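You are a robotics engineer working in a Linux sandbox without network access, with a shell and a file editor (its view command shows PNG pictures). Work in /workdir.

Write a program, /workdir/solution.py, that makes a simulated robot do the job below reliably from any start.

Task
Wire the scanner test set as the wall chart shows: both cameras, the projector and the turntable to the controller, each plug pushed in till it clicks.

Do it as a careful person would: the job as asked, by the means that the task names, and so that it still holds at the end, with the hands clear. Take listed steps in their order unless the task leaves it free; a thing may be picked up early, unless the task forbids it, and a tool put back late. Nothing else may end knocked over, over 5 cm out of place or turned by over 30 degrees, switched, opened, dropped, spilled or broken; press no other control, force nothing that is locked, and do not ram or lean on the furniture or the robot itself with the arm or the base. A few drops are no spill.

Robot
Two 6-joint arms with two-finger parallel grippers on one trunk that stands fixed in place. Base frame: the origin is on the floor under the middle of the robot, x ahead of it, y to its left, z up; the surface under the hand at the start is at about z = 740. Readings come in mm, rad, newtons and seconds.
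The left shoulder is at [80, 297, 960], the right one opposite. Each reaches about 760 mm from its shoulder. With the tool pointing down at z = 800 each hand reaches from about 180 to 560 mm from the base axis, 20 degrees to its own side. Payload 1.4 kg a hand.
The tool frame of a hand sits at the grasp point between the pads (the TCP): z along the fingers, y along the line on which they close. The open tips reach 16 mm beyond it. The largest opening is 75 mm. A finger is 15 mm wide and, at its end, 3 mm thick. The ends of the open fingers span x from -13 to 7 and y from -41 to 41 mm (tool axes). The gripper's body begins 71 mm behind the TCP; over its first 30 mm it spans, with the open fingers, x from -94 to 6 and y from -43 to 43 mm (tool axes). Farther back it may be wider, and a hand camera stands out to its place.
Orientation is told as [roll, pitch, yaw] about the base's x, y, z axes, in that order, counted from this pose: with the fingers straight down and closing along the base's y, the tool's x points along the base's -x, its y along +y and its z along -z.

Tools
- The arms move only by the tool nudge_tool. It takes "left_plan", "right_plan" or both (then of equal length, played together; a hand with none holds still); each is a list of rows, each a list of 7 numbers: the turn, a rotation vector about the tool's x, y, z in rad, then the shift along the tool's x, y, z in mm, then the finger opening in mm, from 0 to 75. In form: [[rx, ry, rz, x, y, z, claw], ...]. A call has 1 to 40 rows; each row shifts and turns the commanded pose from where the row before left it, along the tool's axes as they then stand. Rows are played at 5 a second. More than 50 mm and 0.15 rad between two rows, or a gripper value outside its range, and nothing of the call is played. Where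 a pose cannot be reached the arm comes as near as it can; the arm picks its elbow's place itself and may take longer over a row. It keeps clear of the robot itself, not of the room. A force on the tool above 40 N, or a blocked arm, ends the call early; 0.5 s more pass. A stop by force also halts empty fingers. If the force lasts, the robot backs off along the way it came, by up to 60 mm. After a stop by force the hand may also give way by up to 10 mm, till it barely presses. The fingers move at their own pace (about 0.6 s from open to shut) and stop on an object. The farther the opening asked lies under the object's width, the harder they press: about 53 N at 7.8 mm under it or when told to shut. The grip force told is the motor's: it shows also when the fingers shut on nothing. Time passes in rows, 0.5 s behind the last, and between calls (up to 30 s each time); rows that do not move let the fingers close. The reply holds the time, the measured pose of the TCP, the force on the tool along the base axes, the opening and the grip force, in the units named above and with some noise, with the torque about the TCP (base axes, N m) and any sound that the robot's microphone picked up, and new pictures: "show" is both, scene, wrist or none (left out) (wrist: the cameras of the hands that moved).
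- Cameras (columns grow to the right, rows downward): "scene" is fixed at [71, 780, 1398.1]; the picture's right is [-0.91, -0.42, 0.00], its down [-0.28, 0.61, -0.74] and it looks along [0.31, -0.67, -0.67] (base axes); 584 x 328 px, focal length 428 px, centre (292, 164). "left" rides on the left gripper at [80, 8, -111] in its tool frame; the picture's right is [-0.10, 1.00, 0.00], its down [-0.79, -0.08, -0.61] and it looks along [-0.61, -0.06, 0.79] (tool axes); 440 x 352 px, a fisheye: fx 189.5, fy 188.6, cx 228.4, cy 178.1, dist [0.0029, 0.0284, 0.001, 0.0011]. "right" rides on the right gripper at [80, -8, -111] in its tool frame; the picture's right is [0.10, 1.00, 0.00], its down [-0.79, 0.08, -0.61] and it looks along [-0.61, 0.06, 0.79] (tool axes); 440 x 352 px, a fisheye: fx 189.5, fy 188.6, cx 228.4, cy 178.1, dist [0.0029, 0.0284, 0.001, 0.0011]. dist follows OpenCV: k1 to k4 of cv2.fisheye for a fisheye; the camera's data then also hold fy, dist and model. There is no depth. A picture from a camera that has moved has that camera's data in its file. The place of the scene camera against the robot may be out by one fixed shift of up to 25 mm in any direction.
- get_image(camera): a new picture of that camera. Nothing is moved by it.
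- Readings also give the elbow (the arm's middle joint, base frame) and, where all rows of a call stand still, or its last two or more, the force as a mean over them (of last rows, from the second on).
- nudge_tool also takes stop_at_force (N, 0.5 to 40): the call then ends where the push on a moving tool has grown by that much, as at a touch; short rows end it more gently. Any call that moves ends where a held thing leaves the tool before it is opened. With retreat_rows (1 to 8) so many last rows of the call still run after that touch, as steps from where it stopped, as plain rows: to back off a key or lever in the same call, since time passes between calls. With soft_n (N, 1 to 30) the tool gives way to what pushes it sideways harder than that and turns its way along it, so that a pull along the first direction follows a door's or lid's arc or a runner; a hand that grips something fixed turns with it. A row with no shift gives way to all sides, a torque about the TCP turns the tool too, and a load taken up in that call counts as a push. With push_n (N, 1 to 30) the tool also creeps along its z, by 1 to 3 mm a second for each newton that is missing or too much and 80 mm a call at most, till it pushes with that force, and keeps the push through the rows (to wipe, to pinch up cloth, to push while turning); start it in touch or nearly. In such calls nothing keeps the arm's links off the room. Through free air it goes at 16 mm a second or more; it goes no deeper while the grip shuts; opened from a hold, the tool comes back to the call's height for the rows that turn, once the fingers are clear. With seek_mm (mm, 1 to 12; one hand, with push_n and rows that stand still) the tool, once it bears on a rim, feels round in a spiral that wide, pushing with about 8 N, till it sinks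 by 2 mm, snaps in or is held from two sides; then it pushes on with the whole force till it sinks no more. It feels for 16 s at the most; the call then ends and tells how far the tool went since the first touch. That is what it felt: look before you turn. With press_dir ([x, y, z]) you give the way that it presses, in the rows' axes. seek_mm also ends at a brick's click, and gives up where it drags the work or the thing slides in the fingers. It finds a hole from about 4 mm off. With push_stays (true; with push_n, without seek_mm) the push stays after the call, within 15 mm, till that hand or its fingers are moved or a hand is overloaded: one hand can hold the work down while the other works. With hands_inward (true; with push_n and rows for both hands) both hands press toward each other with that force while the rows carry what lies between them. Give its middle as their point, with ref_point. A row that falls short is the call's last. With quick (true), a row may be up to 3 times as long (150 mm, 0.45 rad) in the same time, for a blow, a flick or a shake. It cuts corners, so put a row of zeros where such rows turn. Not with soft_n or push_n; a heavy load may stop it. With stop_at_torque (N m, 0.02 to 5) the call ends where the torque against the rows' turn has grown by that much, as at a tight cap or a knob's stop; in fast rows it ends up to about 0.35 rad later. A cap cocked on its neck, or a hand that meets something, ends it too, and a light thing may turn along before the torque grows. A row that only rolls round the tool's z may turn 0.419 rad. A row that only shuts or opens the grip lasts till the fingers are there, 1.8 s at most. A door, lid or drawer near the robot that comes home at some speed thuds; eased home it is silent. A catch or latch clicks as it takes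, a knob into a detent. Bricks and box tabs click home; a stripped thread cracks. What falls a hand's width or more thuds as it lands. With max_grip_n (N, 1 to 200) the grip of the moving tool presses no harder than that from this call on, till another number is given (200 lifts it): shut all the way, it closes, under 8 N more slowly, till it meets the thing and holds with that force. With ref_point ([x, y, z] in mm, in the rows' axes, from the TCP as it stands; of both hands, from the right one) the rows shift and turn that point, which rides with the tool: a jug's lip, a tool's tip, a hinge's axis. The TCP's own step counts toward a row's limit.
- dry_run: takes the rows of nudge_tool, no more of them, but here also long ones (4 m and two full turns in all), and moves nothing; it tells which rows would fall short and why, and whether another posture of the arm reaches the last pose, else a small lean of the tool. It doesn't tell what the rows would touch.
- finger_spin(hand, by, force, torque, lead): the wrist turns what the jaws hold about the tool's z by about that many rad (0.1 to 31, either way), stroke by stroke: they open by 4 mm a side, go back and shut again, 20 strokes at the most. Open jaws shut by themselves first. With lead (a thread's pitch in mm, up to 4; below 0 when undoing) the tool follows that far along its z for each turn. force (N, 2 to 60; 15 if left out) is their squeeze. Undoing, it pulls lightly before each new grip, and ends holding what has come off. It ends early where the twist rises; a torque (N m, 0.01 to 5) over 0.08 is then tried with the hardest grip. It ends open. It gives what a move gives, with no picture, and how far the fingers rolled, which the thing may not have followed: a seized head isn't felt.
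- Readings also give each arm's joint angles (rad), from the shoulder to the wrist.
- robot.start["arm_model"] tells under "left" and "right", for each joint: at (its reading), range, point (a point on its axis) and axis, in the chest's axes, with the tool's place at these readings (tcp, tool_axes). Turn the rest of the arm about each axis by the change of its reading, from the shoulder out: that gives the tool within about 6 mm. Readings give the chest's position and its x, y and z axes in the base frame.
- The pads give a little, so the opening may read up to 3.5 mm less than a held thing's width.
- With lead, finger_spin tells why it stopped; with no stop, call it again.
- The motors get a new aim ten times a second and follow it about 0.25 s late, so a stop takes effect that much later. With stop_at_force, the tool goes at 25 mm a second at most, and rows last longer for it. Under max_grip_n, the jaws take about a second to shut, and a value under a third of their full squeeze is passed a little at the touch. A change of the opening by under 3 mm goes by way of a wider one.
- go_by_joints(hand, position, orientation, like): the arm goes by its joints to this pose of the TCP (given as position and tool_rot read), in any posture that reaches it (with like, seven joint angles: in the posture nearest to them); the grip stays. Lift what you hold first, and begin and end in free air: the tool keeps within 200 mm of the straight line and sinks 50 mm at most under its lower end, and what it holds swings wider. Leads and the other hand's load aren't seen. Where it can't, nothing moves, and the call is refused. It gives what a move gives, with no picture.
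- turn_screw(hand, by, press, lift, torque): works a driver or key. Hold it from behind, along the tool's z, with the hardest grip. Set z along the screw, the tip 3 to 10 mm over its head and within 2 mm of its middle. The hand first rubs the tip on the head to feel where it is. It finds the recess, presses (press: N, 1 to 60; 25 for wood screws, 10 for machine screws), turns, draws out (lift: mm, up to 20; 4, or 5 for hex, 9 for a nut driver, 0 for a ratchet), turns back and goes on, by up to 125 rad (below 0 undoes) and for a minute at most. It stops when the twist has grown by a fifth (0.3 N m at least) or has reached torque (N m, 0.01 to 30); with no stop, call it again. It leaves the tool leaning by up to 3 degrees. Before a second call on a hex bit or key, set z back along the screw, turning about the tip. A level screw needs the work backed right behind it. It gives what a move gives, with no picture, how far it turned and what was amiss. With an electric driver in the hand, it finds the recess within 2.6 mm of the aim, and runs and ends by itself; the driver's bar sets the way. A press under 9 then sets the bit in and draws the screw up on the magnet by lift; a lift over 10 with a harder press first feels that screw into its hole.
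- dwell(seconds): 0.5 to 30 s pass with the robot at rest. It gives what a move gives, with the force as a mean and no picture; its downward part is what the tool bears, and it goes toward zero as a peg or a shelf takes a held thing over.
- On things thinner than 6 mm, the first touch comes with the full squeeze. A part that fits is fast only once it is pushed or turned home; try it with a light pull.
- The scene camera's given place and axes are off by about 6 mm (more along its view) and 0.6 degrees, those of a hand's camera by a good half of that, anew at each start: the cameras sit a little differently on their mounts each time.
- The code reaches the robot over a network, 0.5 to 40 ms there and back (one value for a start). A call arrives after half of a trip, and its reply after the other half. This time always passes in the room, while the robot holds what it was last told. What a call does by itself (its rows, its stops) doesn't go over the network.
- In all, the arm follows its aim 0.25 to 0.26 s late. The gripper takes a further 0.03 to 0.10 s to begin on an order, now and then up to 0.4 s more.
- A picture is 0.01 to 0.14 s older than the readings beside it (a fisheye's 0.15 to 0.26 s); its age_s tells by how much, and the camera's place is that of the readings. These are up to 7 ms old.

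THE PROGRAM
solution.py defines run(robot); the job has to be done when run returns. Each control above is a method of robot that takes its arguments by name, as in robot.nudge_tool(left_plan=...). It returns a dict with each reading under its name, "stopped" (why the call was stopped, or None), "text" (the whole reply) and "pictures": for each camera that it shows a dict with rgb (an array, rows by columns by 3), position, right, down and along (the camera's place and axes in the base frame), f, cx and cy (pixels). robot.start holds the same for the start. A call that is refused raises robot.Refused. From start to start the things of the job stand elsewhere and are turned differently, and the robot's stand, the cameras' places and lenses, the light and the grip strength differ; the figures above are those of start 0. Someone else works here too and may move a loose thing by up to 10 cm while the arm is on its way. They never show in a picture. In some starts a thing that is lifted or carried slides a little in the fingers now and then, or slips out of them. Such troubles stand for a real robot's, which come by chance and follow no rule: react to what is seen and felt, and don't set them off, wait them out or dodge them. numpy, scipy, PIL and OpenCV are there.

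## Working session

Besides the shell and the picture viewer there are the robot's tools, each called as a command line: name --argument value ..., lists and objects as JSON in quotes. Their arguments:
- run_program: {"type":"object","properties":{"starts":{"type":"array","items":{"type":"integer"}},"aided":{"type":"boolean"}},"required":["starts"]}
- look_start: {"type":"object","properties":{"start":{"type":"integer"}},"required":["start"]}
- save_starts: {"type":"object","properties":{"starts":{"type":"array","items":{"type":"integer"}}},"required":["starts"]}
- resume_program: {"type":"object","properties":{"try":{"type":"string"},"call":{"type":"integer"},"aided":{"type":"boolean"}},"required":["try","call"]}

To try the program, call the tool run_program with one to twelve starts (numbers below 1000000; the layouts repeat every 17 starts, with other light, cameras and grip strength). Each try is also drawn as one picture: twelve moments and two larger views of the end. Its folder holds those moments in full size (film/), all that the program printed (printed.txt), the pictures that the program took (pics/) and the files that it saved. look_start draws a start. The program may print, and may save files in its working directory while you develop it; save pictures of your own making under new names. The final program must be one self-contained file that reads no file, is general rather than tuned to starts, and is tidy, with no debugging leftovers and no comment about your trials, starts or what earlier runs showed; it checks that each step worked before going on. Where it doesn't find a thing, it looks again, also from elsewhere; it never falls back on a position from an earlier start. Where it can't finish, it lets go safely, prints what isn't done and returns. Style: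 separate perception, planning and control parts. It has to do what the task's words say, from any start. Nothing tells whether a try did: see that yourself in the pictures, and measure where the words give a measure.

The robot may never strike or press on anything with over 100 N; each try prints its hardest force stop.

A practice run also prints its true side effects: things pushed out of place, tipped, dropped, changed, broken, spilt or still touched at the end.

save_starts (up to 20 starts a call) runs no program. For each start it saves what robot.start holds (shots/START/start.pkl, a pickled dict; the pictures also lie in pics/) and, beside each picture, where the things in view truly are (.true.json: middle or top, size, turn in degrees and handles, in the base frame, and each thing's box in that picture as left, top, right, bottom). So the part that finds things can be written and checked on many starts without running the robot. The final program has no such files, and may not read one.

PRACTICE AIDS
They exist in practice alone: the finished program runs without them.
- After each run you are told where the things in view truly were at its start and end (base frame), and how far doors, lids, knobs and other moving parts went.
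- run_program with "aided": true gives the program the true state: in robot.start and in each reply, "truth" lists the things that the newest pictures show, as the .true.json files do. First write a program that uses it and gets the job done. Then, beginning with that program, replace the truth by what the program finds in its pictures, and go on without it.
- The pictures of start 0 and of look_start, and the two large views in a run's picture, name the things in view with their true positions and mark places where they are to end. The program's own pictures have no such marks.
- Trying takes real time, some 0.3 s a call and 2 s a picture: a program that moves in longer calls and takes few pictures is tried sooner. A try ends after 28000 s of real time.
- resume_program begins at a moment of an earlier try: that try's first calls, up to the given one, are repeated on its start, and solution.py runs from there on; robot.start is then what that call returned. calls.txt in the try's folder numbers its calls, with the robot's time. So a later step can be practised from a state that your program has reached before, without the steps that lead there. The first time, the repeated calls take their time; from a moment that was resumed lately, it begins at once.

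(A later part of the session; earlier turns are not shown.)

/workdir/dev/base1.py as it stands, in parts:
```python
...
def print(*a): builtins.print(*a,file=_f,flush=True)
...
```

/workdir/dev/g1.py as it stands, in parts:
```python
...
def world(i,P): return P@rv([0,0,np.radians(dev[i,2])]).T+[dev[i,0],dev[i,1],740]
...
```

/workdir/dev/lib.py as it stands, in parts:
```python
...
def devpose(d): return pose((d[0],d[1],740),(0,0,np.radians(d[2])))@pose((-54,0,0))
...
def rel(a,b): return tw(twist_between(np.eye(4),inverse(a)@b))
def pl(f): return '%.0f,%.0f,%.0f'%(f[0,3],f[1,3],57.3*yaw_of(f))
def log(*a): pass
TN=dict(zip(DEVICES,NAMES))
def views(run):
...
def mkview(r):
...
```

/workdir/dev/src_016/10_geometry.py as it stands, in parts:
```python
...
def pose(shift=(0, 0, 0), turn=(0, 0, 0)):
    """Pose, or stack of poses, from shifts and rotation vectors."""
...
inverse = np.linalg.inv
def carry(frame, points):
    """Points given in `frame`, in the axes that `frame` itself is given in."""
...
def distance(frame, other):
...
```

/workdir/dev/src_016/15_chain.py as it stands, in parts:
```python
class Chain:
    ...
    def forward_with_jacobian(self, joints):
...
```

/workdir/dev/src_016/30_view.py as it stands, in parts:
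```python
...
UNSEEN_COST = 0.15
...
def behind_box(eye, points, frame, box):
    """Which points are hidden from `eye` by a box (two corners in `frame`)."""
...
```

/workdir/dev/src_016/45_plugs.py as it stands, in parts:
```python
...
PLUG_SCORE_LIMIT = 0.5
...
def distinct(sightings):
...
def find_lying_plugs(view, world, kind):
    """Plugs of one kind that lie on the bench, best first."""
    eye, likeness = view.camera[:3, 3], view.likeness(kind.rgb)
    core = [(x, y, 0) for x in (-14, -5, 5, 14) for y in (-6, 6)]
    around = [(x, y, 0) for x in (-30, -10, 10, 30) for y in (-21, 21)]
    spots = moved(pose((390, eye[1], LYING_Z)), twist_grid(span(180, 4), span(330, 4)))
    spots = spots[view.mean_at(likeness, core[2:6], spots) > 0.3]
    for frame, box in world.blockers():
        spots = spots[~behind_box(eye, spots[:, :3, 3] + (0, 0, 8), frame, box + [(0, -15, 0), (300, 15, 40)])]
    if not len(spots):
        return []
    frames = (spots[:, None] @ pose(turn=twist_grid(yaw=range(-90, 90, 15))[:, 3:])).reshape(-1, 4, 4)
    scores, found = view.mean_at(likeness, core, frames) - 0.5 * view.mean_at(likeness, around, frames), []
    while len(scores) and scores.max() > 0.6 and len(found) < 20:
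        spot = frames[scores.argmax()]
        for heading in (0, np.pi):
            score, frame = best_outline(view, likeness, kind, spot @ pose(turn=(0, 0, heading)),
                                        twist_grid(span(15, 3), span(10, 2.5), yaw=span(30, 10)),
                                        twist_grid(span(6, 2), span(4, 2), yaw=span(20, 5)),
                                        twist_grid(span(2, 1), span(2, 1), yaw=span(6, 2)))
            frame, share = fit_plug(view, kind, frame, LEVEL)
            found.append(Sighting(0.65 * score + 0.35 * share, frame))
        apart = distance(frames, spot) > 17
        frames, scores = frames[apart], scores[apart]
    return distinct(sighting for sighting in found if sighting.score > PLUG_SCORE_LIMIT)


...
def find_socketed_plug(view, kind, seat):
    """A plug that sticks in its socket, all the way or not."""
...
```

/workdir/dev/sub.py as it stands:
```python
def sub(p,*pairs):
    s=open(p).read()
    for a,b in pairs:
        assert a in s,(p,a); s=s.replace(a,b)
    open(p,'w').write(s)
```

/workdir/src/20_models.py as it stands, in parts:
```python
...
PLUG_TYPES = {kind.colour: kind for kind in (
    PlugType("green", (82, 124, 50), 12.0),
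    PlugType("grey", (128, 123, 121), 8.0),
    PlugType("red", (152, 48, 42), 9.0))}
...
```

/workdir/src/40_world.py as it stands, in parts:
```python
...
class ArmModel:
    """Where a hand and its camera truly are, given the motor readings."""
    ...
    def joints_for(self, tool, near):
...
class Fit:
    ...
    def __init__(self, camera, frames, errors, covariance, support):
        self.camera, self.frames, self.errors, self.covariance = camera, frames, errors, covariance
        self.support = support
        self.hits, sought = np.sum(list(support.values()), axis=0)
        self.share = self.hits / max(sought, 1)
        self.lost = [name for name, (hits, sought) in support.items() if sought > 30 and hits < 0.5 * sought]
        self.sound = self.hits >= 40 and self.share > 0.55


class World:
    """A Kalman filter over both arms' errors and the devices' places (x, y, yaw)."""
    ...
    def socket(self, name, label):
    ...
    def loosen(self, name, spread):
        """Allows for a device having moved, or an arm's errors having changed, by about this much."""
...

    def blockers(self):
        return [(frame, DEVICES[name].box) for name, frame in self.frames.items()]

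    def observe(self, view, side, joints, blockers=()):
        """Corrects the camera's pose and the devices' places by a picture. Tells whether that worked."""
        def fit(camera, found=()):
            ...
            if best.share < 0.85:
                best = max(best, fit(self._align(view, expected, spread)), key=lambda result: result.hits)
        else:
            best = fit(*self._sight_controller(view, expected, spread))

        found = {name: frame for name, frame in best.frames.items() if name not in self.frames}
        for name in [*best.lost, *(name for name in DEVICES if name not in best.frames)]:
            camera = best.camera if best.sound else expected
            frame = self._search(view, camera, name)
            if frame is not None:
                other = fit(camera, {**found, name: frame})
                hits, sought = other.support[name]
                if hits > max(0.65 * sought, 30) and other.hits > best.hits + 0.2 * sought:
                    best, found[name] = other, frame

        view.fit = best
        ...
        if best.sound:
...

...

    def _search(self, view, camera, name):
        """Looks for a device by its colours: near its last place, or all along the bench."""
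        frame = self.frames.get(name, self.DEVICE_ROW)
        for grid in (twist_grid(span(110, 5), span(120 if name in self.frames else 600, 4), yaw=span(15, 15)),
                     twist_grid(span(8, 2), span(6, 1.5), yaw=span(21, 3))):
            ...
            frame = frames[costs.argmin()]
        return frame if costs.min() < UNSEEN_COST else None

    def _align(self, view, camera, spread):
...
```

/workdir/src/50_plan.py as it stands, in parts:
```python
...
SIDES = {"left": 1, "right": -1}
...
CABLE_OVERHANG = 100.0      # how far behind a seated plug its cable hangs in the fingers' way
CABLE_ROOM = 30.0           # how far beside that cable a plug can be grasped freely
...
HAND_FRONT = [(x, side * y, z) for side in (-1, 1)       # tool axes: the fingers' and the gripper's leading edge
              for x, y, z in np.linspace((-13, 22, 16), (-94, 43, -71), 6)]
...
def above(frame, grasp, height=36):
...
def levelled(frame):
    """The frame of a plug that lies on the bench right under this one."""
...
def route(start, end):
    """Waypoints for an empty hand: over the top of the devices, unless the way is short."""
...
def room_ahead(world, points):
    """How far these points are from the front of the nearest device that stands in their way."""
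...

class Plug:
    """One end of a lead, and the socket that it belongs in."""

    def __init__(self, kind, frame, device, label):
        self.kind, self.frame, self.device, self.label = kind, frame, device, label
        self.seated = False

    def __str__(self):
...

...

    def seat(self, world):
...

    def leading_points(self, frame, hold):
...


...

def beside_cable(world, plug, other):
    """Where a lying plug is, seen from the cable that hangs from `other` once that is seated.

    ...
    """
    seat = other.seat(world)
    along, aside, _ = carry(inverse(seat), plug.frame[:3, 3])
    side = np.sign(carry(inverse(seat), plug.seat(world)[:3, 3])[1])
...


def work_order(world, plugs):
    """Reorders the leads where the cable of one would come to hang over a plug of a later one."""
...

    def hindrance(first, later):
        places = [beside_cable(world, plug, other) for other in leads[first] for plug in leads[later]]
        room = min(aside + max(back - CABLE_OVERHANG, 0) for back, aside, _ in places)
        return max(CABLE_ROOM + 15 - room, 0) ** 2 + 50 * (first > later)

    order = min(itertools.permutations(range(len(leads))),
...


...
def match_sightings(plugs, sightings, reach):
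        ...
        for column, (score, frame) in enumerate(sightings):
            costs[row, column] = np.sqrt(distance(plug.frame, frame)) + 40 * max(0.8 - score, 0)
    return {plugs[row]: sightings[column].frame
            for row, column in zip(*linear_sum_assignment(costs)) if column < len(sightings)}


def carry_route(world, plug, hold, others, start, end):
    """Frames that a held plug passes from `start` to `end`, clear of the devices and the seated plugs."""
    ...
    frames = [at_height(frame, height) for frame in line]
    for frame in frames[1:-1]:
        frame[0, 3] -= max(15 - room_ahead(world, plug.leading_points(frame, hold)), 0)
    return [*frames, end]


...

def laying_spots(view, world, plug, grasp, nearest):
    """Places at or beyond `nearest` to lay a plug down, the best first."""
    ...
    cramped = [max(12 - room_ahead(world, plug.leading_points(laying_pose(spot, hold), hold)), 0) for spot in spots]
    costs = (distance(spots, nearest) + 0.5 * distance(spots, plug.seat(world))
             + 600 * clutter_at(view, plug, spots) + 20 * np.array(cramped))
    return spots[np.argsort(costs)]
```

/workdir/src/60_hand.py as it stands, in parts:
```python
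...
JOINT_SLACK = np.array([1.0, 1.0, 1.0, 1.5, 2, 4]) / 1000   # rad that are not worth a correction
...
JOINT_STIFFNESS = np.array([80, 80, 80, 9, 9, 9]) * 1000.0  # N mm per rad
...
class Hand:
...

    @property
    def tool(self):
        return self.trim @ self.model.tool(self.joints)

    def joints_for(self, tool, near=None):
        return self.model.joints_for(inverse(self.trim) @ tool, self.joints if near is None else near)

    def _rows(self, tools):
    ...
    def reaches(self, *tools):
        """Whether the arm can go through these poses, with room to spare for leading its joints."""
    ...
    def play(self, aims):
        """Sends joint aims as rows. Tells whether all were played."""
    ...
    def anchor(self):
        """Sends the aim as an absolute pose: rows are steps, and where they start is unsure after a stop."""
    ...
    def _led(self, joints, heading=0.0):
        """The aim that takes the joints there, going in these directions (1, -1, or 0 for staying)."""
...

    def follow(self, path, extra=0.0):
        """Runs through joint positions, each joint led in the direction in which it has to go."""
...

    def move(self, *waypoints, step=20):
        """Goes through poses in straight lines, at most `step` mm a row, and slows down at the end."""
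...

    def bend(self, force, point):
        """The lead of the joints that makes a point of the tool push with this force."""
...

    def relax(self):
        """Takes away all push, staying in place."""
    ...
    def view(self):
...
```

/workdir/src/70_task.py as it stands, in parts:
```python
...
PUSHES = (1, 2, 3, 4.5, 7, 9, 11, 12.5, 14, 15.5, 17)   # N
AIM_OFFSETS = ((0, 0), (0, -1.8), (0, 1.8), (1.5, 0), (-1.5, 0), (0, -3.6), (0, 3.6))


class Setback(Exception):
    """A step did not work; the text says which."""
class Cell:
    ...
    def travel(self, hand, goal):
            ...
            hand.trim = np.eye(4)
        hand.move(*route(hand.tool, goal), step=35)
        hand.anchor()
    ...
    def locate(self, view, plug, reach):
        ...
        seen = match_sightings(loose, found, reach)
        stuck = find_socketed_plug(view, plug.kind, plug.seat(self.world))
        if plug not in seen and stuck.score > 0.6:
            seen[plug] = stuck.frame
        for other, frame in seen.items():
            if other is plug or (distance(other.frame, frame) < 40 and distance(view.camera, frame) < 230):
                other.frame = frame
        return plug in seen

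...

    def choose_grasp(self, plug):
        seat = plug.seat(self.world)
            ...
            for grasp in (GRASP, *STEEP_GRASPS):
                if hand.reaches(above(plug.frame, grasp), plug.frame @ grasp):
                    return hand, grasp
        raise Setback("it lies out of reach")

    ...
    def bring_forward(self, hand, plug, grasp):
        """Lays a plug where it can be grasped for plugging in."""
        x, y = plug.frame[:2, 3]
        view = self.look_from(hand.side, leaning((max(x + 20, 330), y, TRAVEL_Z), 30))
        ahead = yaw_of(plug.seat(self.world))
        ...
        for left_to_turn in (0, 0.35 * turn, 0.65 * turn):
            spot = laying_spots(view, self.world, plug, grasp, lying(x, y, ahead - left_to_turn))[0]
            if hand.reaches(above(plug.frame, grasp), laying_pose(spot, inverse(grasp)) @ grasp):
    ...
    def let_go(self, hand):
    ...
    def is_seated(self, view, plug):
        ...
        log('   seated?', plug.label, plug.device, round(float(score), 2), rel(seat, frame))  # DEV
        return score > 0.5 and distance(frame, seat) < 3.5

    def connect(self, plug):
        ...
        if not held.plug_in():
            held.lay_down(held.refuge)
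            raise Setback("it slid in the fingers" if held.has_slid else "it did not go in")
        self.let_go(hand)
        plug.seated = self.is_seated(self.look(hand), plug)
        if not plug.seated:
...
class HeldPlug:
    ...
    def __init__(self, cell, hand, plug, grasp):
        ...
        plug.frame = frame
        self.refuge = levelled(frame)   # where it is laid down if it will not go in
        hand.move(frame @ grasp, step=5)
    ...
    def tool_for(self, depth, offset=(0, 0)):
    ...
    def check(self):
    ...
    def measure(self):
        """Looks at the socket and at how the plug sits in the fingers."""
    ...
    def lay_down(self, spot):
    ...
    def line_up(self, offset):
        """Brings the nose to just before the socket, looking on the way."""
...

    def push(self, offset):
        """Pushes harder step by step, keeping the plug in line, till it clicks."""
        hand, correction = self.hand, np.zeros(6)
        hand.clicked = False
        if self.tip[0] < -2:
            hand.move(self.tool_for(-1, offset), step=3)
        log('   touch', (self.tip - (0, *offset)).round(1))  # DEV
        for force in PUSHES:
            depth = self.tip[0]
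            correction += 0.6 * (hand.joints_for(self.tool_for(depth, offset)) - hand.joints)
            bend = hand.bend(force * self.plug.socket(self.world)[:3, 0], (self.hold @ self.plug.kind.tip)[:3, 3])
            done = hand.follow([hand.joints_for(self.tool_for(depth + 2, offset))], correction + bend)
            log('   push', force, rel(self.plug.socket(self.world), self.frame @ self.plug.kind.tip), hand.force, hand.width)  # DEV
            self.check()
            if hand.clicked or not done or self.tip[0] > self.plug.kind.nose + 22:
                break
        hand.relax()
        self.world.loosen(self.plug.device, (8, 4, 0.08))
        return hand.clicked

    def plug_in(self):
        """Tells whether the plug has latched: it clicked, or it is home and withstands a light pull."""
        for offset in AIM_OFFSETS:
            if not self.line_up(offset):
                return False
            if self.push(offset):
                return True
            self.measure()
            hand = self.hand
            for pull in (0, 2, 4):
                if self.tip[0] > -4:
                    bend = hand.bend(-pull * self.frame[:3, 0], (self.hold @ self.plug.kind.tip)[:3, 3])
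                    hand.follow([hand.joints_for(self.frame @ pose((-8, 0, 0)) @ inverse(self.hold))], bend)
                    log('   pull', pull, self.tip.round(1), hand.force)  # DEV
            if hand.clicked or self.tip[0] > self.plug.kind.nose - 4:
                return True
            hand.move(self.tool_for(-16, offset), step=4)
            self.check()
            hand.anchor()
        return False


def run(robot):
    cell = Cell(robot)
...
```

```bash
cd /workdir && python - <<'E'
exec(open('dev/sub.py').read())
s=open('src/70_task.py').read()
a=s.index('    def push(self');b=s.index('def run(robot)')
s=s[:a]+'''    def push(self, offset):
        """Pushes harder step by step, keeping the plug in line, till it clicks. A light device may give way first."""
        hand, correction = self.hand, np.zeros(6)
        hand.clicked = False
        if self.tip[0] < -2:
            hand.move(self.tool_for(-1, offset), step=3)
        log('   touch', (self.tip - (0, *offset)).round(1))  # DEV
        for force in (*PUSHES, *[PUSHES[-1]] * 5):
            depth = self.tip[0]
            correction += 0.6 * (hand.joints_for(self.tool_for(depth, offset)) - hand.joints)
            done = hand.press(self.tool_for(depth + 2, offset), force * self.plug.socket(self.world)[:3, 0],
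                              self.nose_end, correction)
            log('   push', force, rel(self.plug.socket(self.world), self.frame @ self.plug.kind.tip), hand.force, hand.width)  # DEV
            self.check()
            stalled = force == PUSHES[-1] and self.tip[0] < depth + 1
            if hand.clicked or stalled or not done or self.tip[0] > PUSH_TRAVEL:
                break
        hand.relax()
        self.world.pushed(self.plug.device, max(self.tip[0] - self.plug.kind.nose - 3, 0))
        return hand.clicked

    def draw_out(self):
        """Draws a plug that has not latched out of its socket, gently. Tells whether it came."""
        for force in PULLS:
            if self.tip[0] > -2:
                self.hand.press(self.frame @ pose((-6, 0, 0)) @ inverse(self.hold), -force * self.frame[:3, 0],
                                self.nose_end)
                log('   pull', force, self.tip.round(1), self.hand.force)  # DEV
                self.check()
        if self.tip[0] > -2:
            self.hand.relax()
            return False
        self.hand.move(self.tool_for(-16), step=4)
        self.check()
        self.hand.anchor()
        return True

    def plug_in(self):
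        """Tells whether the plug has latched. A nose that is in its socket gets a second push."""
        plug = self.plug
        for offset in AIM_OFFSETS:
            if not self.line_up(offset):
                break
            for _ in range(2):
                if self.push(offset):
                    return True
                self.measure()
                if self.hand.clicked or (plug.has_clicked and self.tip[0] > plug.kind.nose - 4):
                    return True
                if self.tip[0] < 4:
                    break
                offset = self.tip[1:]
            self.draw_out()
        return False

    def give_up(self):
        """Lays the plug back on the bench, unless it sticks in its socket."""
        if self.tip[0] > -2 and np.linalg.norm(self.tip[1:]) < 8 and not self.draw_out():
            self.cell.let_go(self.hand)
        else:
            self.lay_down(self.refuge)


'''+s[b:]
open('src/70_task.py','w').write(s)
sub('src/70_task.py',
("# N\nAIM_OFFSETS = ((0, 0), (0, -1.8), (0, 1.8), (1.5, 0), (-1.5, 0), (0, -3.6), (0, 3.6))","""# N
PULLS = (0, 1.5, 3, 4.5, 6)                             # N
PUSH_TRAVEL = 42.0  # mm that a push may go past the face of a device that slides
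AIM_OFFSETS = ((0, 0.5), (0, 0.5), (0, -1.5), (0, 2.3), (1.7, 0.5), (-1.7, 0.5), (0, -3.3), (0, 4))"""),
('''    @property
    def tip(self):''','''    @property
    def nose_end(self):
        """The end of the plug's nose in the tool's axes."""
        return (self.hold @ self.plug.kind.tip)[:3, 3]

    @property
    def tip(self):'''),
("            held.lay_down(held.refuge)\n","            held.give_up()\n"),
('''        self.let_go(hand)
        plug.seated = self.is''','''        plug.has_clicked, plug.frame = True, plug.seat(self.world)
        self.let_go(hand)
        plug.seated = self.is'''),
("distance(frame, seat) < 3.5","distance(frame, seat) < 4.5"),
("self.refuge = levelled(frame)   # where","self.refuge = clear_of_devices(self.world, plug, inverse(grasp), levelled(frame))   # where"),
("# where it is laid down if it will not go in","# where to lay it back"),
('''        stuck = find_socketed_plug(view, plug.kind, plug.seat(self.world))
        if plug not in seen and stuck.score > 0.6:
            seen[plug] = stuck.frame
        for other, frame in seen.items():
''','''        stuck = find_socketed_plug(view, plug.kind, plug.seat(self.world))
        if stuck.score > (seen[plug].score if plug in seen else 0.55):
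            seen[plug] = stuck
        elif plug in seen:
            plug.has_clicked = False
        for other, (_, frame) in seen.items():
'''),
("hand.move(*route(hand.tool, goal), step=35)","hand.move(*route(hand.tool, stand_off(self.world, goal)), step=35)"),
('''                if hand.reaches(above(plug.frame, grasp), plug.frame @ grasp):
                    return hand, grasp
        raise Setback("it lies out''','''                if self.can_grasp(hand, plug, grasp):
                    return hand, grasp
        raise Setback("it lies out'''),
('''                if hand.reaches(above(plug.frame, grasp), plug.frame @ grasp):
''','''                if self.can_grasp(hand, plug, grasp):
'''),
('''    def choose_grasp(self''','''    def can_grasp(self, hand, plug, grasp):
        tool = plug.frame @ grasp
        return room_ahead(self.world, carry(tool, HAND_FRONT)) > -3 and hand.reaches(above(plug.frame, grasp), tool)

    def choose_grasp(self'''),
("        x, y = plug.frame[:2, 3]\n","        x, y = min(plug.frame[0, 3], plug.seat(self.world)[0, 3] - 50), plug.frame[1, 3]\n"),
("laying_spots(view, self.world, plug, grasp,","laying_spots(view, self.world, plug, self.plugs, grasp,"),
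)
sub('src/50_plan.py',
("        self.seated = False\n","        self.has_clicked = self.seated = False\n"),
("def beside_cable(world, plug, other):\n    \"\"\"Where a lying plug is,","def beside_cable(world, plug, frame, other):\n    \"\"\"Where a plug lying at `frame` is,"),
("carry(inverse(seat), plug.frame[:3, 3])","carry(inverse(seat), frame[:3, 3])"),
('''def work_order(''','''def lack_of_room(world, plug, frame, others):
    """How much too close a plug lying at `frame` is to the cables of other leads' plugs, once these are seated."""
    places = [beside_cable(world, plug, frame, other) for other in others if other.label != plug.label]
    return max([0, *(CABLE_ROOM + 15 - aside - max(back - CABLE_OVERHANG, 0) for back, aside, _ in places)])


def work_order('''),
('''        places = [beside_cable(world, plug, other) for other in leads[first] for plug in leads[later]]
        room = min(aside + max(back - CABLE_OVERHANG, 0) for back, aside, _ in places)
        return max(CABLE_ROOM + 15 - room, 0) ** 2 + 50 * (first > later)
''','''        lack = max(lack_of_room(world, plug, plug.frame, leads[first]) for plug in leads[later])
        return lack ** 2 + 50 * (first > later)
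'''),
("beside_cable(world, plug, other)\n","beside_cable(world, plug, plug.frame, other)\n"),
("40 * max(0.8 - score, 0)","50 * max(0.8 - score, 0)"),
("sightings[column].frame\n","sightings[column]\n"),
('''    for frame in frames[1:-1]:
        frame[0, 3] -= max(15 - room_ahead(world, plug.leading_points(frame, hold)), 0)
    return [*frames, end]
''','''    return [frames[0], *(clear_of_devices(world, plug, hold, frame) for frame in frames[1:-1]), frames[-1], end]
'''),
('''def carry_route(''','''def clear_of_devices(world, plug, hold, frame):
    """A held plug's frame, drawn back if the plug or the hand would come close to a device."""
    return pose((min(room_ahead(world, plug.leading_points(frame, hold)) - 15, 0), 0, 0)) @ frame


def carry_route('''),
('''class Plug:''','''def stand_off(world, tool):
    """An empty hand's pose, drawn back if it would touch a device."""
    return pose((min(room_ahead(world, carry(tool, HAND_FRONT)) - 4, 0), 0, 0)) @ tool


class Plug:'''),
("def laying_spots(view, world, plug, grasp, nearest)","def laying_spots(view, world, plug, others, grasp, nearest)"),
('''    costs = (distance(spots, nearest)''','''    overhung = [lack_of_room(world, plug, spot, [other for other in others if other.seated]) for spot in spots]
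    costs = (distance(spots, nearest)'''),
("+ 20 * np.array(cramped))","+ 20 * np.array(cramped) + 2 * np.array(overhung))"),
)
sub('src/45_plugs.py',
('''    return distinct(sighting for sighting in found if sighting.score > PLUG_SCORE_LIMIT)''',
'''    return distinct(sighting for sighting in found
                    if sighting.score > PLUG_SCORE_LIMIT and in_the_open(sighting.frame[None])[0])'''),
('''    eye, likeness = view.camera[:3, 3], view.likeness(kind.rgb)
''','''    def in_the_open(places):
        return ~np.any([behind_box(eye, places[:, :3, 3] + (0, 0, 8), device, box + [(-4, -15, 0), (300, 15, 40)])
                        for device, box in world.blockers()], axis=0)

    eye, likeness = view.camera[:3, 3], view.likeness(kind.rgb)
'''),
('''    for frame, box in world.blockers():
        spots = spots[~behind_box(eye, spots[:, :3, 3] + (0, 0, 8), frame, box + [(0, -15, 0), (300, 15, 40)])]
''','''    spots = spots[in_the_open(spots)]
'''))
s=open('src/60_hand.py').read()
a=s.index('    def follow(self');b=s.index('    def move(')
s=s[:a]+'''    def _aims(self, path):
        """The aims for joint positions, each joint led in the direction in which it has to go."""
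        aims, heading, at = [], np.zeros(6), self.joints.copy()
        for joints in path:
            going = abs(joints - at) > JOINT_SLACK
            heading[going], at[going] = np.sign(joints - at)[going], joints[going]
            aims.append(self._led(joints, heading))
        return np.array(aims)

    def follow(self, path, extra=0.0):
        return self.play(self._aims([*path, path[-1]]) + extra)

'''+s[b:]
a=s.index('    def bend(self');b=s.index('    def relax(')
s=s[:a]+'''    def press(self, goal, force, point, extra=0.0):
        """Aims so far beyond a pose that the soft joints make a point of the tool push with this force."""
        tool, jacobian = self.model.chain.forward_with_jacobian(self.joints + self.model.error[:6])
        bend = jacobian.T @ np.r_[force, np.cross(tool[:3, :3] @ point, force)] / JOINT_STIFFNESS
        return self.play(self._aims([self.joints_for(goal)]) + bend + extra)

'''+s[b:]
open('src/60_hand.py','w').write(s)
sub('src/40_world.py',
('''    def blockers(self):''','''    def pushed(self, name, way):
        """Allows for a push having slid a device back, by at least this way."""
        self.frames[name] = self.frames[name] @ pose((way, 0, 0))
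        self.loosen(name, (8, 4, 0.08))

    def blockers(self):'''),
("hits < 0.5 * sought]","hits < 0.7 * sought]"),
('''            frame = self._search(view, camera, name)
            if frame is not None:
                other = fit(camera, {**found, name: frame})
                hits, sought = other.support[name]
                if hits > max(0.65 * sought, 30) and other.hits > best.hits + 0.2 * sought:
                    best, found[name] = other, frame
''','''            hits_before = best.hits
            for frame in self._candidates(view, camera, name):
                other = fit(camera, {**found, name: frame})
                hits, sought = other.support[name]
                if hits > max(0.65 * sought, 30) and other.hits > max(hits_before + 0.2 * sought, best.hits):
                    best, found[name] = other, frame
'''),
('''    def _search(self, view, camera, name):
        """Looks for a device by its colours: near its last place, or all along the bench."""
        frame = self.frames.get(name, self.DEVICE_ROW)
''','''    def _candidates(self, view, camera, name):
        """Places where a device may stand: pushed back, or where its colours are seen."""
        frame = self.frames.get(name, self.DEVICE_ROW)
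        slid = [frame @ pose((way, 0, 0)) for way in (-6, 6, 12, 18, 25) if name in self.frames]
'''),
("        return frame if costs.min() < UNSEEN_COST else None\n","        return [*slid, frame] if costs.min() < UNSEEN_COST else slid\n"))
E
./mk.sh; cat > dev/r1.py <<'E'
exec(open('/workdir/dev/lib.py').read())
import gzip
run,call=sys.argv[1],int(sys.argv[2]);S=pickle.load(gzip.open(f'/workdir/runs/{run}/state{call}.gz'));s0=pickle.load(open(f'/workdir/runs/{run}/start.pkl','rb'))
A={s:ArmModel(s0,s) for s in SIDES};W=World(A);W.__dict__.update(S['world'])
for s in SIDES: A[s].__dict__.update(S['arms'][s])
name=sys.argv[3];push=[int(a) for a in sys.argv[5:]]
for i,r in enumerate(views(run)):
    if r['call']<=call or i>int(sys.argv[4]): continue
    a=A[r['side']];v=mkview(r);v.camera=a.tool(r['joints'])@a.mount
    if i in push: W.pushed(name,0)
    ok=W.observe(v,r['side'],r['joints'],[(r['prior'],PLUG_TYPES[r['kind']].box)] if 'prior' in r else [])
    T={t['name']:t for t in r['truth']}.get(TN[name]);print(i,ok,v.fit.support[name],pl(W.frames[name]),'was',pl(r['frames'][name]),'true',T and pl(devpose([*T['centre'][:2],T['yaw']+90])))
E
python dev/r1.py 018_start39 249 'black camera' 59 56; python dev/r1.py 014_start25 180 'black camera' 52 47 49 52
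```

```text
51 True (72, 72) 510,-377,0 was 510,-377,0 true 507,-379,0
52 True (72, 72) 510,-376,0 was 510,-376,0 true 507,-379,0
53 True (21, 21) 510,-376,0 was 510,-376,0 true 507,-379,0
54 True (46, 49) 510,-376,0 was 510,-376,0 true 507,-379,0
55 True (48, 53) 510,-376,0 was 510,-376,0 true 507,-379,0
56 True (53, 60) 528,-376,-1 was 515,-374,3 true 525,-378,0
57 True (95, 112) 521,-374,-1 was 517,-374,4 true 517,-376,-1
58 True (92, 112) 521,-374,-0 was 518,-374,3 true 517,-376,-1
59 True (63, 90) 519,-375,-1 was 519,-374,1 true 517,-376,-1
41 True (82, 87) 507,-273,-0 was 507,-273,-0 true 504,-279,-1
42 True (72, 78) 508,-273,-0 was 508,-273,-0 true 504,-279,-1
43 True (67, 72) 508,-273,-0 was 508,-273,-0 true 504,-279,-1
44 True (49, 50) 508,-273,-0 was 508,-273,-0 true 504,-279,-1
45 True (48, 52) 508,-273,-0 was 508,-273,-0 true 504,-279,-1
46 True (45, 48) 508,-273,-0 was 508,-273,-0 true 504,-279,-1
47 True (51, 57) 531,-274,1 was 513,-271,7 true 527,-281,0
48 True (40, 43) 531,-274,1 was 514,-272,7 true 527,-281,0
49 True (53, 54) 532,-274,1 was 519,-274,9 true 527,-281,0
50 True (47, 51) 532,-274,1 was 532,-274,1 true 527,-281,0
51 True (51, 57) 532,-274,1 was 532,-274,1 true 527,-281,0
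52 True (51, 59) 532,-275,1 was 532,-275,1 true 527,-281,0
```

```bash
cd /workdir && ls && wc -l src/*.py solution.py && cat mk.sh && ls runs | tail -20
```

```text
__pycache__
dev
lg.sh
mk.sh
mont.py
pics
runs
shots
solution.py
src
st.sh
start0
tr.py
v
    79 src/10_geometry.py
    35 src/15_chain.py
   143 src/20_models.py
   168 src/30_view.py
   235 src/40_world.py
   165 src/45_plugs.py
   205 src/50_plan.py
   160 src/60_hand.py
   401 src/70_task.py
  1662 solution.py
  3253 total
#!/bin/bash
cd /workdir
if [ "$1" = final ]; then cat src/*.py | grep -v '# DEV$' > solution.py
else cat src/*.py dev/hook.py > solution.py; if [ -n "$1" ]; then echo "RESUME=('$1',$2)"; else echo "RESUME=None"; fi >> solution.py; fi
python -m py_compile solution.py
015_start31
016_start20
016_start21
016_start25
016_start31
017_start23
017_start24
017_start26
017_start27
017_start28
017_start32
017_start33
017_start34
017_start47
018_start27
018_start28
018_start38
018_start39
018_start41
018_start42
```

```bash
cd /workdir && cat src/70_task.py
```

```text
# ============================================================================
# The job
# ============================================================================

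WALL_POSES = ((430, 450, 340, 55), (400, 520, 380, 65, 15), (430, 380, 400, 70))
DEVICE_LOOKS = ((350, 130, 190, 45), (390, 300, 130, 45), (340, 40, 170, 40), (320, 220, 240, 45))
BENCH_LOOKS = (((330, 110, 150, 10), (330, 340, 150, 10)),
               ((370, 20, 150, 30), (370, 220, 150, 30), (370, 430, 150, 30)),
               ((300, 60, 200, 5), (300, 280, 200, 5), (310, 480, 200, 5)))
PLUG_WIDTH = 17.1   # what the opening reads with a plug held
PUSHES = (1, 2, 3, 4.5, 7, 9, 11, 12.5, 14, 15.5, 17)   # N
PULLS = (0, 1.5, 3, 4.5, 6)                             # N
PUSH_TRAVEL = 42.0  # mm that a push may go past the face of a device that slides
AIM_OFFSETS = ((0, 0.5), (0, 0.5), (0, -1.5), (0, 2.3), (1.7, 0.5), (-1.7, 0.5), (0, -3.3), (0, 4))


class Setback(Exception):
    """A step did not work; the text says which."""


class Cell:
    """The robot's two hands and what it knows of the bench."""

    def __init__(self, robot):
        arms = {side: ArmModel(robot.start, side) for side in SIDES}
        self.hands = {side: Hand(robot, side, arm) for side, arm in arms.items()}
        self.world = World(arms)
        self.plugs = []

    def look(self, hand, held=()):
        view = hand.view()
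        seated = [(plug.seat(self.world), plug.kind.box) for plug in self.plugs if plug.seated]
        view.placed = self.world.observe(view, hand.side, hand.joints, [*seated, *held])
        if view.placed:
            hand.trim = view.camera @ inverse(hand.model.tool(hand.joints) @ hand.model.mount)
        return view

    def travel(self, hand, goal):
        if distance(goal, hand.tool) > 60:
            hand.trim = np.eye(4)
        hand.move(*route(hand.tool, stand_off(self.world, goal)), step=35)
        hand.anchor()

    def park(self, *sides):
        for side in sides:
            if distance(parking(side), self.hands[side].tool) > 40:
                self.travel(self.hands[side], parking(side))

    def take(self, side):
        """One hand, with the other out of its way."""
        self.park(*SIDES.keys() - {side})
        return self.hands[side]

    def look_from(self, side, tool):
        hand = self.take(side)
        self.travel(hand, tool)
        return self.look(hand)

    def calibrate(self, hand):
        """Finds the camera's place on the hand, holding the fingers up against the wall."""
        for place in WALL_POSES:
            hand.move(mirrored(hand.side, *place), step=40)
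            shots = []
            for opening in (75, GRASP_OPENING, PLUG_WIDTH):
                hand.grip(opening)
                shots.append((hand.width, hand.picture()))
            if hand.model.calibrate_mount(shots):
                return
        raise Setback(f"the {hand.side} hand's camera does not show its fingers")

    def survey(self):
        """Finds the devices and the plugs, and settles which plug goes where."""
        for side in SIDES:
            placed = 0
            for place in DEVICE_LOOKS:
                if placed < 2:
                    placed += self.look_from(side, mirrored(side, *place)).placed
        views, sightings = [], {colour: [] for colour in PLUG_TYPES}
        for places in BENCH_LOOKS:
            for side, place in itertools.product(reversed(SIDES), places):
                view = self.look_from(side, mirrored(side, *place))
                if view.placed:
                    views.append(view)
                    for colour, kind in PLUG_TYPES.items():
                        sightings[colour] = distinct(sightings[colour] + find_lying_plugs(view, self.world, kind))
            for c, f in sightings.items(): log(c, [(round(float(s.score), 2), pl(s.frame)) for s in f])  # DEV
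            missing = [name for name in DEVICES if name not in self.world.frames]
            missing += [f"a {colour} plug" for colour, found in sightings.items()
                        if sum(sighting.score > 0.68 for sighting in found) < len(sockets_for(colour))]
            if not missing:
                break
        else:
            raise Setback("not found: " + ", ".join(missing))
        for colour in dict.fromkeys(colour for _, colour, _ in WIRING):
            frames = [sighting.frame for sighting in sightings[colour][:len(sockets_for(colour))]]
            kind = PLUG_TYPES[colour]
            self.plugs += plan_plugs(self.world, kind, frames, cable_distances(views, kind, frames))
        self.plugs = work_order(self.world, self.plugs)

    def locate(self, view, plug, reach):
        """Updates the loose plugs of this one's kind from a picture. Tells whether this one was seen."""
        loose = [other for other in self.plugs if other.kind is plug.kind and not other.seated]
        found = find_lying_plugs(view, self.world, plug.kind)
        log('   locate', pl(plug.frame), [(round(float(s.score), 2), pl(s.frame)) for s in found])  # DEV
        seen = match_sightings(loose, found, reach)
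        stuck = find_socketed_plug(view, plug.kind, plug.seat(self.world))
        if stuck.score > (seen[plug].score if plug in seen else 0.55):
            seen[plug] = stuck
        elif plug in seen:
            plug.has_clicked = False
        for other, (_, frame) in seen.items():
            if other is plug or (distance(other.frame, frame) < 40 and distance(view.camera, frame) < 230):
                other.frame = frame
        return plug in seen

    def search(self, plug):
        """Looks for a plug from farther off."""
        for aside, reach in ((0, 150), (-90, 200), (90, 200), (-200, 400), (200, 400)):
            y = np.clip(plug.frame[1, 3] + aside, -480, 480)
            for x, pitch in ((370, 35), (320, 10)):
                if self.locate(self.look_from(sides_for(y)[0], leaning((x, y, BENCH_Z + 150), pitch)), plug, reach):
                    return
        raise Setback("it is nowhere to be seen")

    def can_grasp(self, hand, plug, grasp):
        tool = plug.frame @ grasp
        return room_ahead(self.world, carry(tool, HAND_FRONT)) > -3 and hand.reaches(above(plug.frame, grasp), tool)

    def choose_grasp(self, plug):
        seat = plug.seat(self.world)
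        for side in sides_for(plug.frame[1, 3] + seat[1, 3]):
            hand = self.take(side)
            for grasp in (GRASP, *STEEP_GRASPS):
                if self.can_grasp(hand, plug, grasp):
                    return hand, grasp
        raise Setback("it lies out of reach")

    def approach(self, plug):
        """Brings a hand over the plug, wherever it is by now."""
        for _ in range(5):
            hand, grasp = self.choose_grasp(plug)
            expected, hand.opening = plug.frame, GRASP_OPENING
            self.travel(hand, above(plug.frame, grasp))
            if not self.locate(self.look(hand), plug, 130):
                self.search(plug)
            elif distance(expected, plug.frame) < 12 and abs(yaw_of(inverse(expected) @ plug.frame)) < 0.3:
                if self.can_grasp(hand, plug, grasp):
                    return hand, grasp
        raise Setback("the hand did not get over it")

    def bring_forward(self, hand, plug, grasp):
        """Lays a plug where it can be grasped for plugging in."""
        x, y = min(plug.frame[0, 3], plug.seat(self.world)[0, 3] - 50), plug.frame[1, 3]
        view = self.look_from(hand.side, leaning((max(x + 20, 330), y, TRAVEL_Z), 30))
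        ahead = yaw_of(plug.seat(self.world))
        while x < 420 and not hand.reaches(lying(x - 15, y, ahead) @ GRASP):
            x += 12
        turn = yaw_of(inverse(plug.frame) @ plug.seat(self.world))
        for left_to_turn in (0, 0.35 * turn, 0.65 * turn):
            spot = laying_spots(view, self.world, plug, self.plugs, grasp, lying(x, y, ahead - left_to_turn))[0]
            if hand.reaches(above(plug.frame, grasp), laying_pose(spot, inverse(grasp)) @ grasp):
                log('   lay at', pl(spot), 'grasp pitch', round(57.3 * np.arcsin(grasp[0, 2])))  # DEV
                self.travel(hand, above(plug.frame, grasp))
                HeldPlug(self, hand, plug, grasp).lay_down(spot)
                return
        raise Setback("there is no place to lay it")

    def let_go(self, hand):
        hand.relax()
        hand.grip(GRASP_OPENING)
        hand.move(pose((0, 0, 36)) @ hand.tool, step=10)

    def is_seated(self, view, plug):
        seat = plug.seat(self.world)
        score, frame = find_socketed_plug(view, plug.kind, seat)
        log('   seated?', plug.label, plug.device, round(float(score), 2), rel(seat, frame))  # DEV
        return score > 0.5 and distance(frame, seat) < 4.5

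    def connect(self, plug):
        log('==', plug, pl(plug.frame), 'call', CALLS[0]); checkpoint(self)  # DEV
        hand, grasp = self.approach(plug)
        if grasp is not GRASP:
            self.bring_forward(hand, plug, grasp)
            return
        spot = side_step(self.world, plug, self.plugs)
        held = HeldPlug(self, hand, plug, grasp)
        if spot is not None:
            log('   side step', pl(spot))  # DEV
            held.lay_down(spot)
            return
        if not held.plug_in():
            held.give_up()
            raise Setback("it slid in the fingers" if held.has_slid else "it did not go in")
        plug.has_clicked, plug.frame = True, plug.seat(self.world)
        self.let_go(hand)
        plug.seated = self.is_seated(self.look(hand), plug)
        if not plug.seated:
            raise Setback("it clicked, but is not seen in its socket")

    def inspect(self):
        """Looks at every seated plug once more; from close by if there is any doubt."""
        for side in SIDES:
            near = [plug for plug in self.plugs if plug.seated
                    and sides_for(plug.seat(self.world)[1, 3] - self.world.frames["controller"][1, 3])[0] == side]
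            if near:
                x, y, _ = np.mean([plug.seat(self.world)[:3, 3] for plug in near], axis=0)
                view = self.look_from(side, leaning((x - 60, y, TRAVEL_Z), 45))
                for plug in [plug for plug in near if not self.is_seated(view, plug)]:
                    plug.seated = self.is_seated(self.look_from(side, above(plug.seat(self.world), GRASP)), plug)

    def let_all_go(self):
        for hand in self.hands.values():
            if hand.opening == 0:
                self.let_go(hand)

    def wire(self):
        for _ in range(3):
            for plug, _ in itertools.product(self.plugs, range(5)):
                try:
                    if not plug.seated:
                        self.connect(plug)
                except Setback as setback:
                    print(f"{plug}: {setback}")
                    log('   SETBACK', setback)  # DEV
                    self.let_all_go()
            self.inspect()
            if all(plug.seated for plug in self.plugs):
                return


class HeldPlug:
    """A plug in a hand. Making one picks the plug up, from just above it."""

    def __init__(self, cell, hand, plug, grasp):
        self.cell, self.world, self.hand, self.plug = cell, cell.world, hand, plug
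        hand.move(above(plug.frame, grasp, 18), step=8)
        score, frame = follow_plug(cell.look(hand), plug.kind, plug.frame)
        log('   follow', round(float(score), 2), rel(plug.frame, frame))  # DEV
        if score < PLUG_SCORE_LIMIT:
            raise Setback("it is no longer where it was")
        plug.frame = frame
        self.refuge = clear_of_devices(self.world, plug, inverse(grasp), levelled(frame))   # where to lay it back
        hand.move(frame @ grasp, step=5)
        log('   down', rel(frame @ pose(grasp[:3, 3]), hand.tool)[:3], hand.force)  # DEV
        hand.settle(frame @ grasp, (2.5, 2.5, 1.5))
        hand.grip(0)
        if abs(hand.width - PLUG_WIDTH) > 1.2:
            raise Setback(f"the fingers closed to {hand.width} mm, which is not its width")
        cell.look(hand, [(frame, plug.kind.box)])
        x, _, z, _, pitch, _ = twist_between(np.eye(4), grasp @ inverse(hand.tool) @ frame)
        self.hold = self.first_hold = inverse(grasp) @ pose((x, 0, z), (0, pitch, 0))
        log('   gripped', hand.width, rel(inverse(grasp), self.hold), 'est', rel(plug.socket(self.world), self.frame @ plug.kind.tip), 'true', true_tip(plug, frame))  # DEV

    @property
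    def frame(self):
        return self.hand.tool @ self.hold

    @property
    def nose_end(self):
        """The end of the plug's nose in the tool's axes."""
        return (self.hold @ self.plug.kind.tip)[:3, 3]

    @property
    def tip(self):
        """The end of the plug's nose in the axes of its socket."""
        return (inverse(self.plug.socket(self.world)) @ self.frame @ self.plug.kind.tip)[:3, 3]

    @property
    def has_slid(self):
        """Whether the plug sits so askew or so far back that the fingers would keep it from going home."""
        slide = twist_between(np.eye(4), GRASP @ self.hold)
        return slide[0] < -6.5 or not -0.12 < slide[4] < 0.2

    def tool_for(self, depth, offset=(0, 0)):
        return self.plug.socket(self.world) @ pose((depth, *offset)) @ inverse(self.hold @ self.plug.kind.tip)

    def check(self):
        self.plug.frame = levelled(self.frame)
        if self.hand.width < PLUG_WIDTH - 4 or "left the" in str(self.hand.reply["stopped"]):
            raise Setback("it slipped out of the fingers")

    def measure(self):
        """Looks at the socket and at how the plug sits in the fingers."""
        self.check()
        hand, kind = self.hand, self.plug.kind
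        view = self.cell.look(hand, [(self.frame, kind.box)])
        frame = find_held_plug(view, kind, hand.tool @ self.first_hold)
        view.rec.update(plug=frame, prior=hand.tool @ self.first_hold, kind=kind.colour, end=(self.plug.device, self.plug.label))  # DEV
        self.hold = inverse(hand.tool) @ frame
        log('   tip', rel(self.plug.socket(self.world), frame @ kind.tip), 'true', true_tip(self.plug, frame), 'SLID' * int(self.has_slid))  # DEV

    def carry_to(self, goal):
        """Tells whether the plug got there; a lead may hold the hand back."""
        frames = carry_route(self.world, self.plug, self.hold, self.cell.plugs, self.frame, goal)
        self.hand.move(*(frame @ inverse(self.hold) for frame in frames), step=12)
        self.check()
        return distance(self.frame, goal) < 18

    def lay_down(self, spot):
        goal = laying_pose(spot, self.hold)
        if distance(self.frame, goal) > 22:
            self.carry_to(pose((0, 0, 6)) @ goal)
        self.hand.move(goal @ inverse(self.hold), step=4)
        self.check()
        self.cell.let_go(self.hand)

    def line_up(self, offset):
        """Brings the nose to just before the socket, looking on the way."""
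        for _ in range(6):
            depth, aside = self.tip[0], np.linalg.norm(self.tip[1:] - offset)
            if depth > -9 and aside < 4:
                return True
            if depth > -35 and aside < 15:
                goal = self.tool_for(-5 if aside < 7 else -12, offset)
                self.hand.move(goal, step=4)
                log('   near', (self.tip - (0, *offset)).round(1))  # DEV
                self.hand.settle(goal, (3, 1.5, 1.5))
            elif not self.carry_to(self.tool_for(-20) @ self.hold):
                self.refuge = pose(SIDE_STEP * unit((levelled(self.frame) - self.refuge)[:3, 3])) @ self.refuge
                break
            self.measure()
            if self.has_slid:
                break
        return False

    def push(self, offset):
        """Pushes harder step by step, keeping the plug in line, till it clicks. A light device may give way first."""
        hand, correction = self.hand, np.zeros(6)
        hand.clicked = False
        if self.tip[0] < -2:
            hand.move(self.tool_for(-1, offset), step=3)
        log('   touch', (self.tip - (0, *offset)).round(1))  # DEV
        for force in (*PUSHES, *[PUSHES[-1]] * 5):
            depth = self.tip[0]
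            correction += 0.6 * (hand.joints_for(self.tool_for(depth, offset)) - hand.joints)
            done = hand.press(self.tool_for(depth + 2, offset), force * self.plug.socket(self.world)[:3, 0],
                              self.nose_end, correction)
            log('   push', force, rel(self.plug.socket(self.world), self.frame @ self.plug.kind.tip), hand.force, hand.width)  # DEV
            self.check()
            stalled = force == PUSHES[-1] and self.tip[0] < depth + 1
            if hand.clicked or stalled or not done or self.tip[0] > PUSH_TRAVEL:
                break
        hand.relax()
        self.world.pushed(self.plug.device, max(self.tip[0] - self.plug.kind.nose - 3, 0))
        return hand.clicked

    def draw_out(self):
        """Draws a plug that has not latched out of its socket, gently. Tells whether it came."""
        for force in PULLS:
            if self.tip[0] > -2:
                self.hand.press(self.frame @ pose((-6, 0, 0)) @ inverse(self.hold), -force * self.frame[:3, 0],
                                self.nose_end)
                log('   pull', force, self.tip.round(1), self.hand.force)  # DEV
                self.check()
        if self.tip[0] > -2:
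            self.hand.relax()
            return False
        self.hand.move(self.tool_for(-16), step=4)
        self.check()
        self.hand.anchor()
        return True

    def plug_in(self):
        """Tells whether the plug has latched. A nose that is in its socket gets a second push."""
        plug = self.plug
        for offset in AIM_OFFSETS:
            if not self.line_up(offset):
                break
            for _ in range(2):
                if self.push(offset):
                    return True
                self.measure()
                if self.hand.clicked or (plug.has_clicked and self.tip[0] > plug.kind.nose - 4):
                    return True
                if self.tip[0] < 4:
                    break
                offset = self.tip[1:]
            self.draw_out()
        return False

    def give_up(self):
        """Lays the plug back on the bench, unless it sticks in its socket."""
        if self.tip[0] > -2 and np.linalg.norm(self.tip[1:]) < 8 and not self.draw_out():
            self.cell.let_go(self.hand)
        else:
            self.lay_down(self.refuge)


def run(robot):
    cell = Cell(robot)
    try:
        for hand in cell.hands.values():
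            cell.calibrate(hand)
        cell.survey()
        cell.wire()
    except (Setback, robot.Refused) as trouble:
        print("Stopped early:", trouble)
    cell.let_all_go()
    cell.park(*SIDES)
    undone = [str(plug) for plug in cell.plugs if not plug.seated] if cell.plugs else ["all plugs"]
    print("Not done: " + "; ".join(undone) if undone else "All eight plugs are home.")
```

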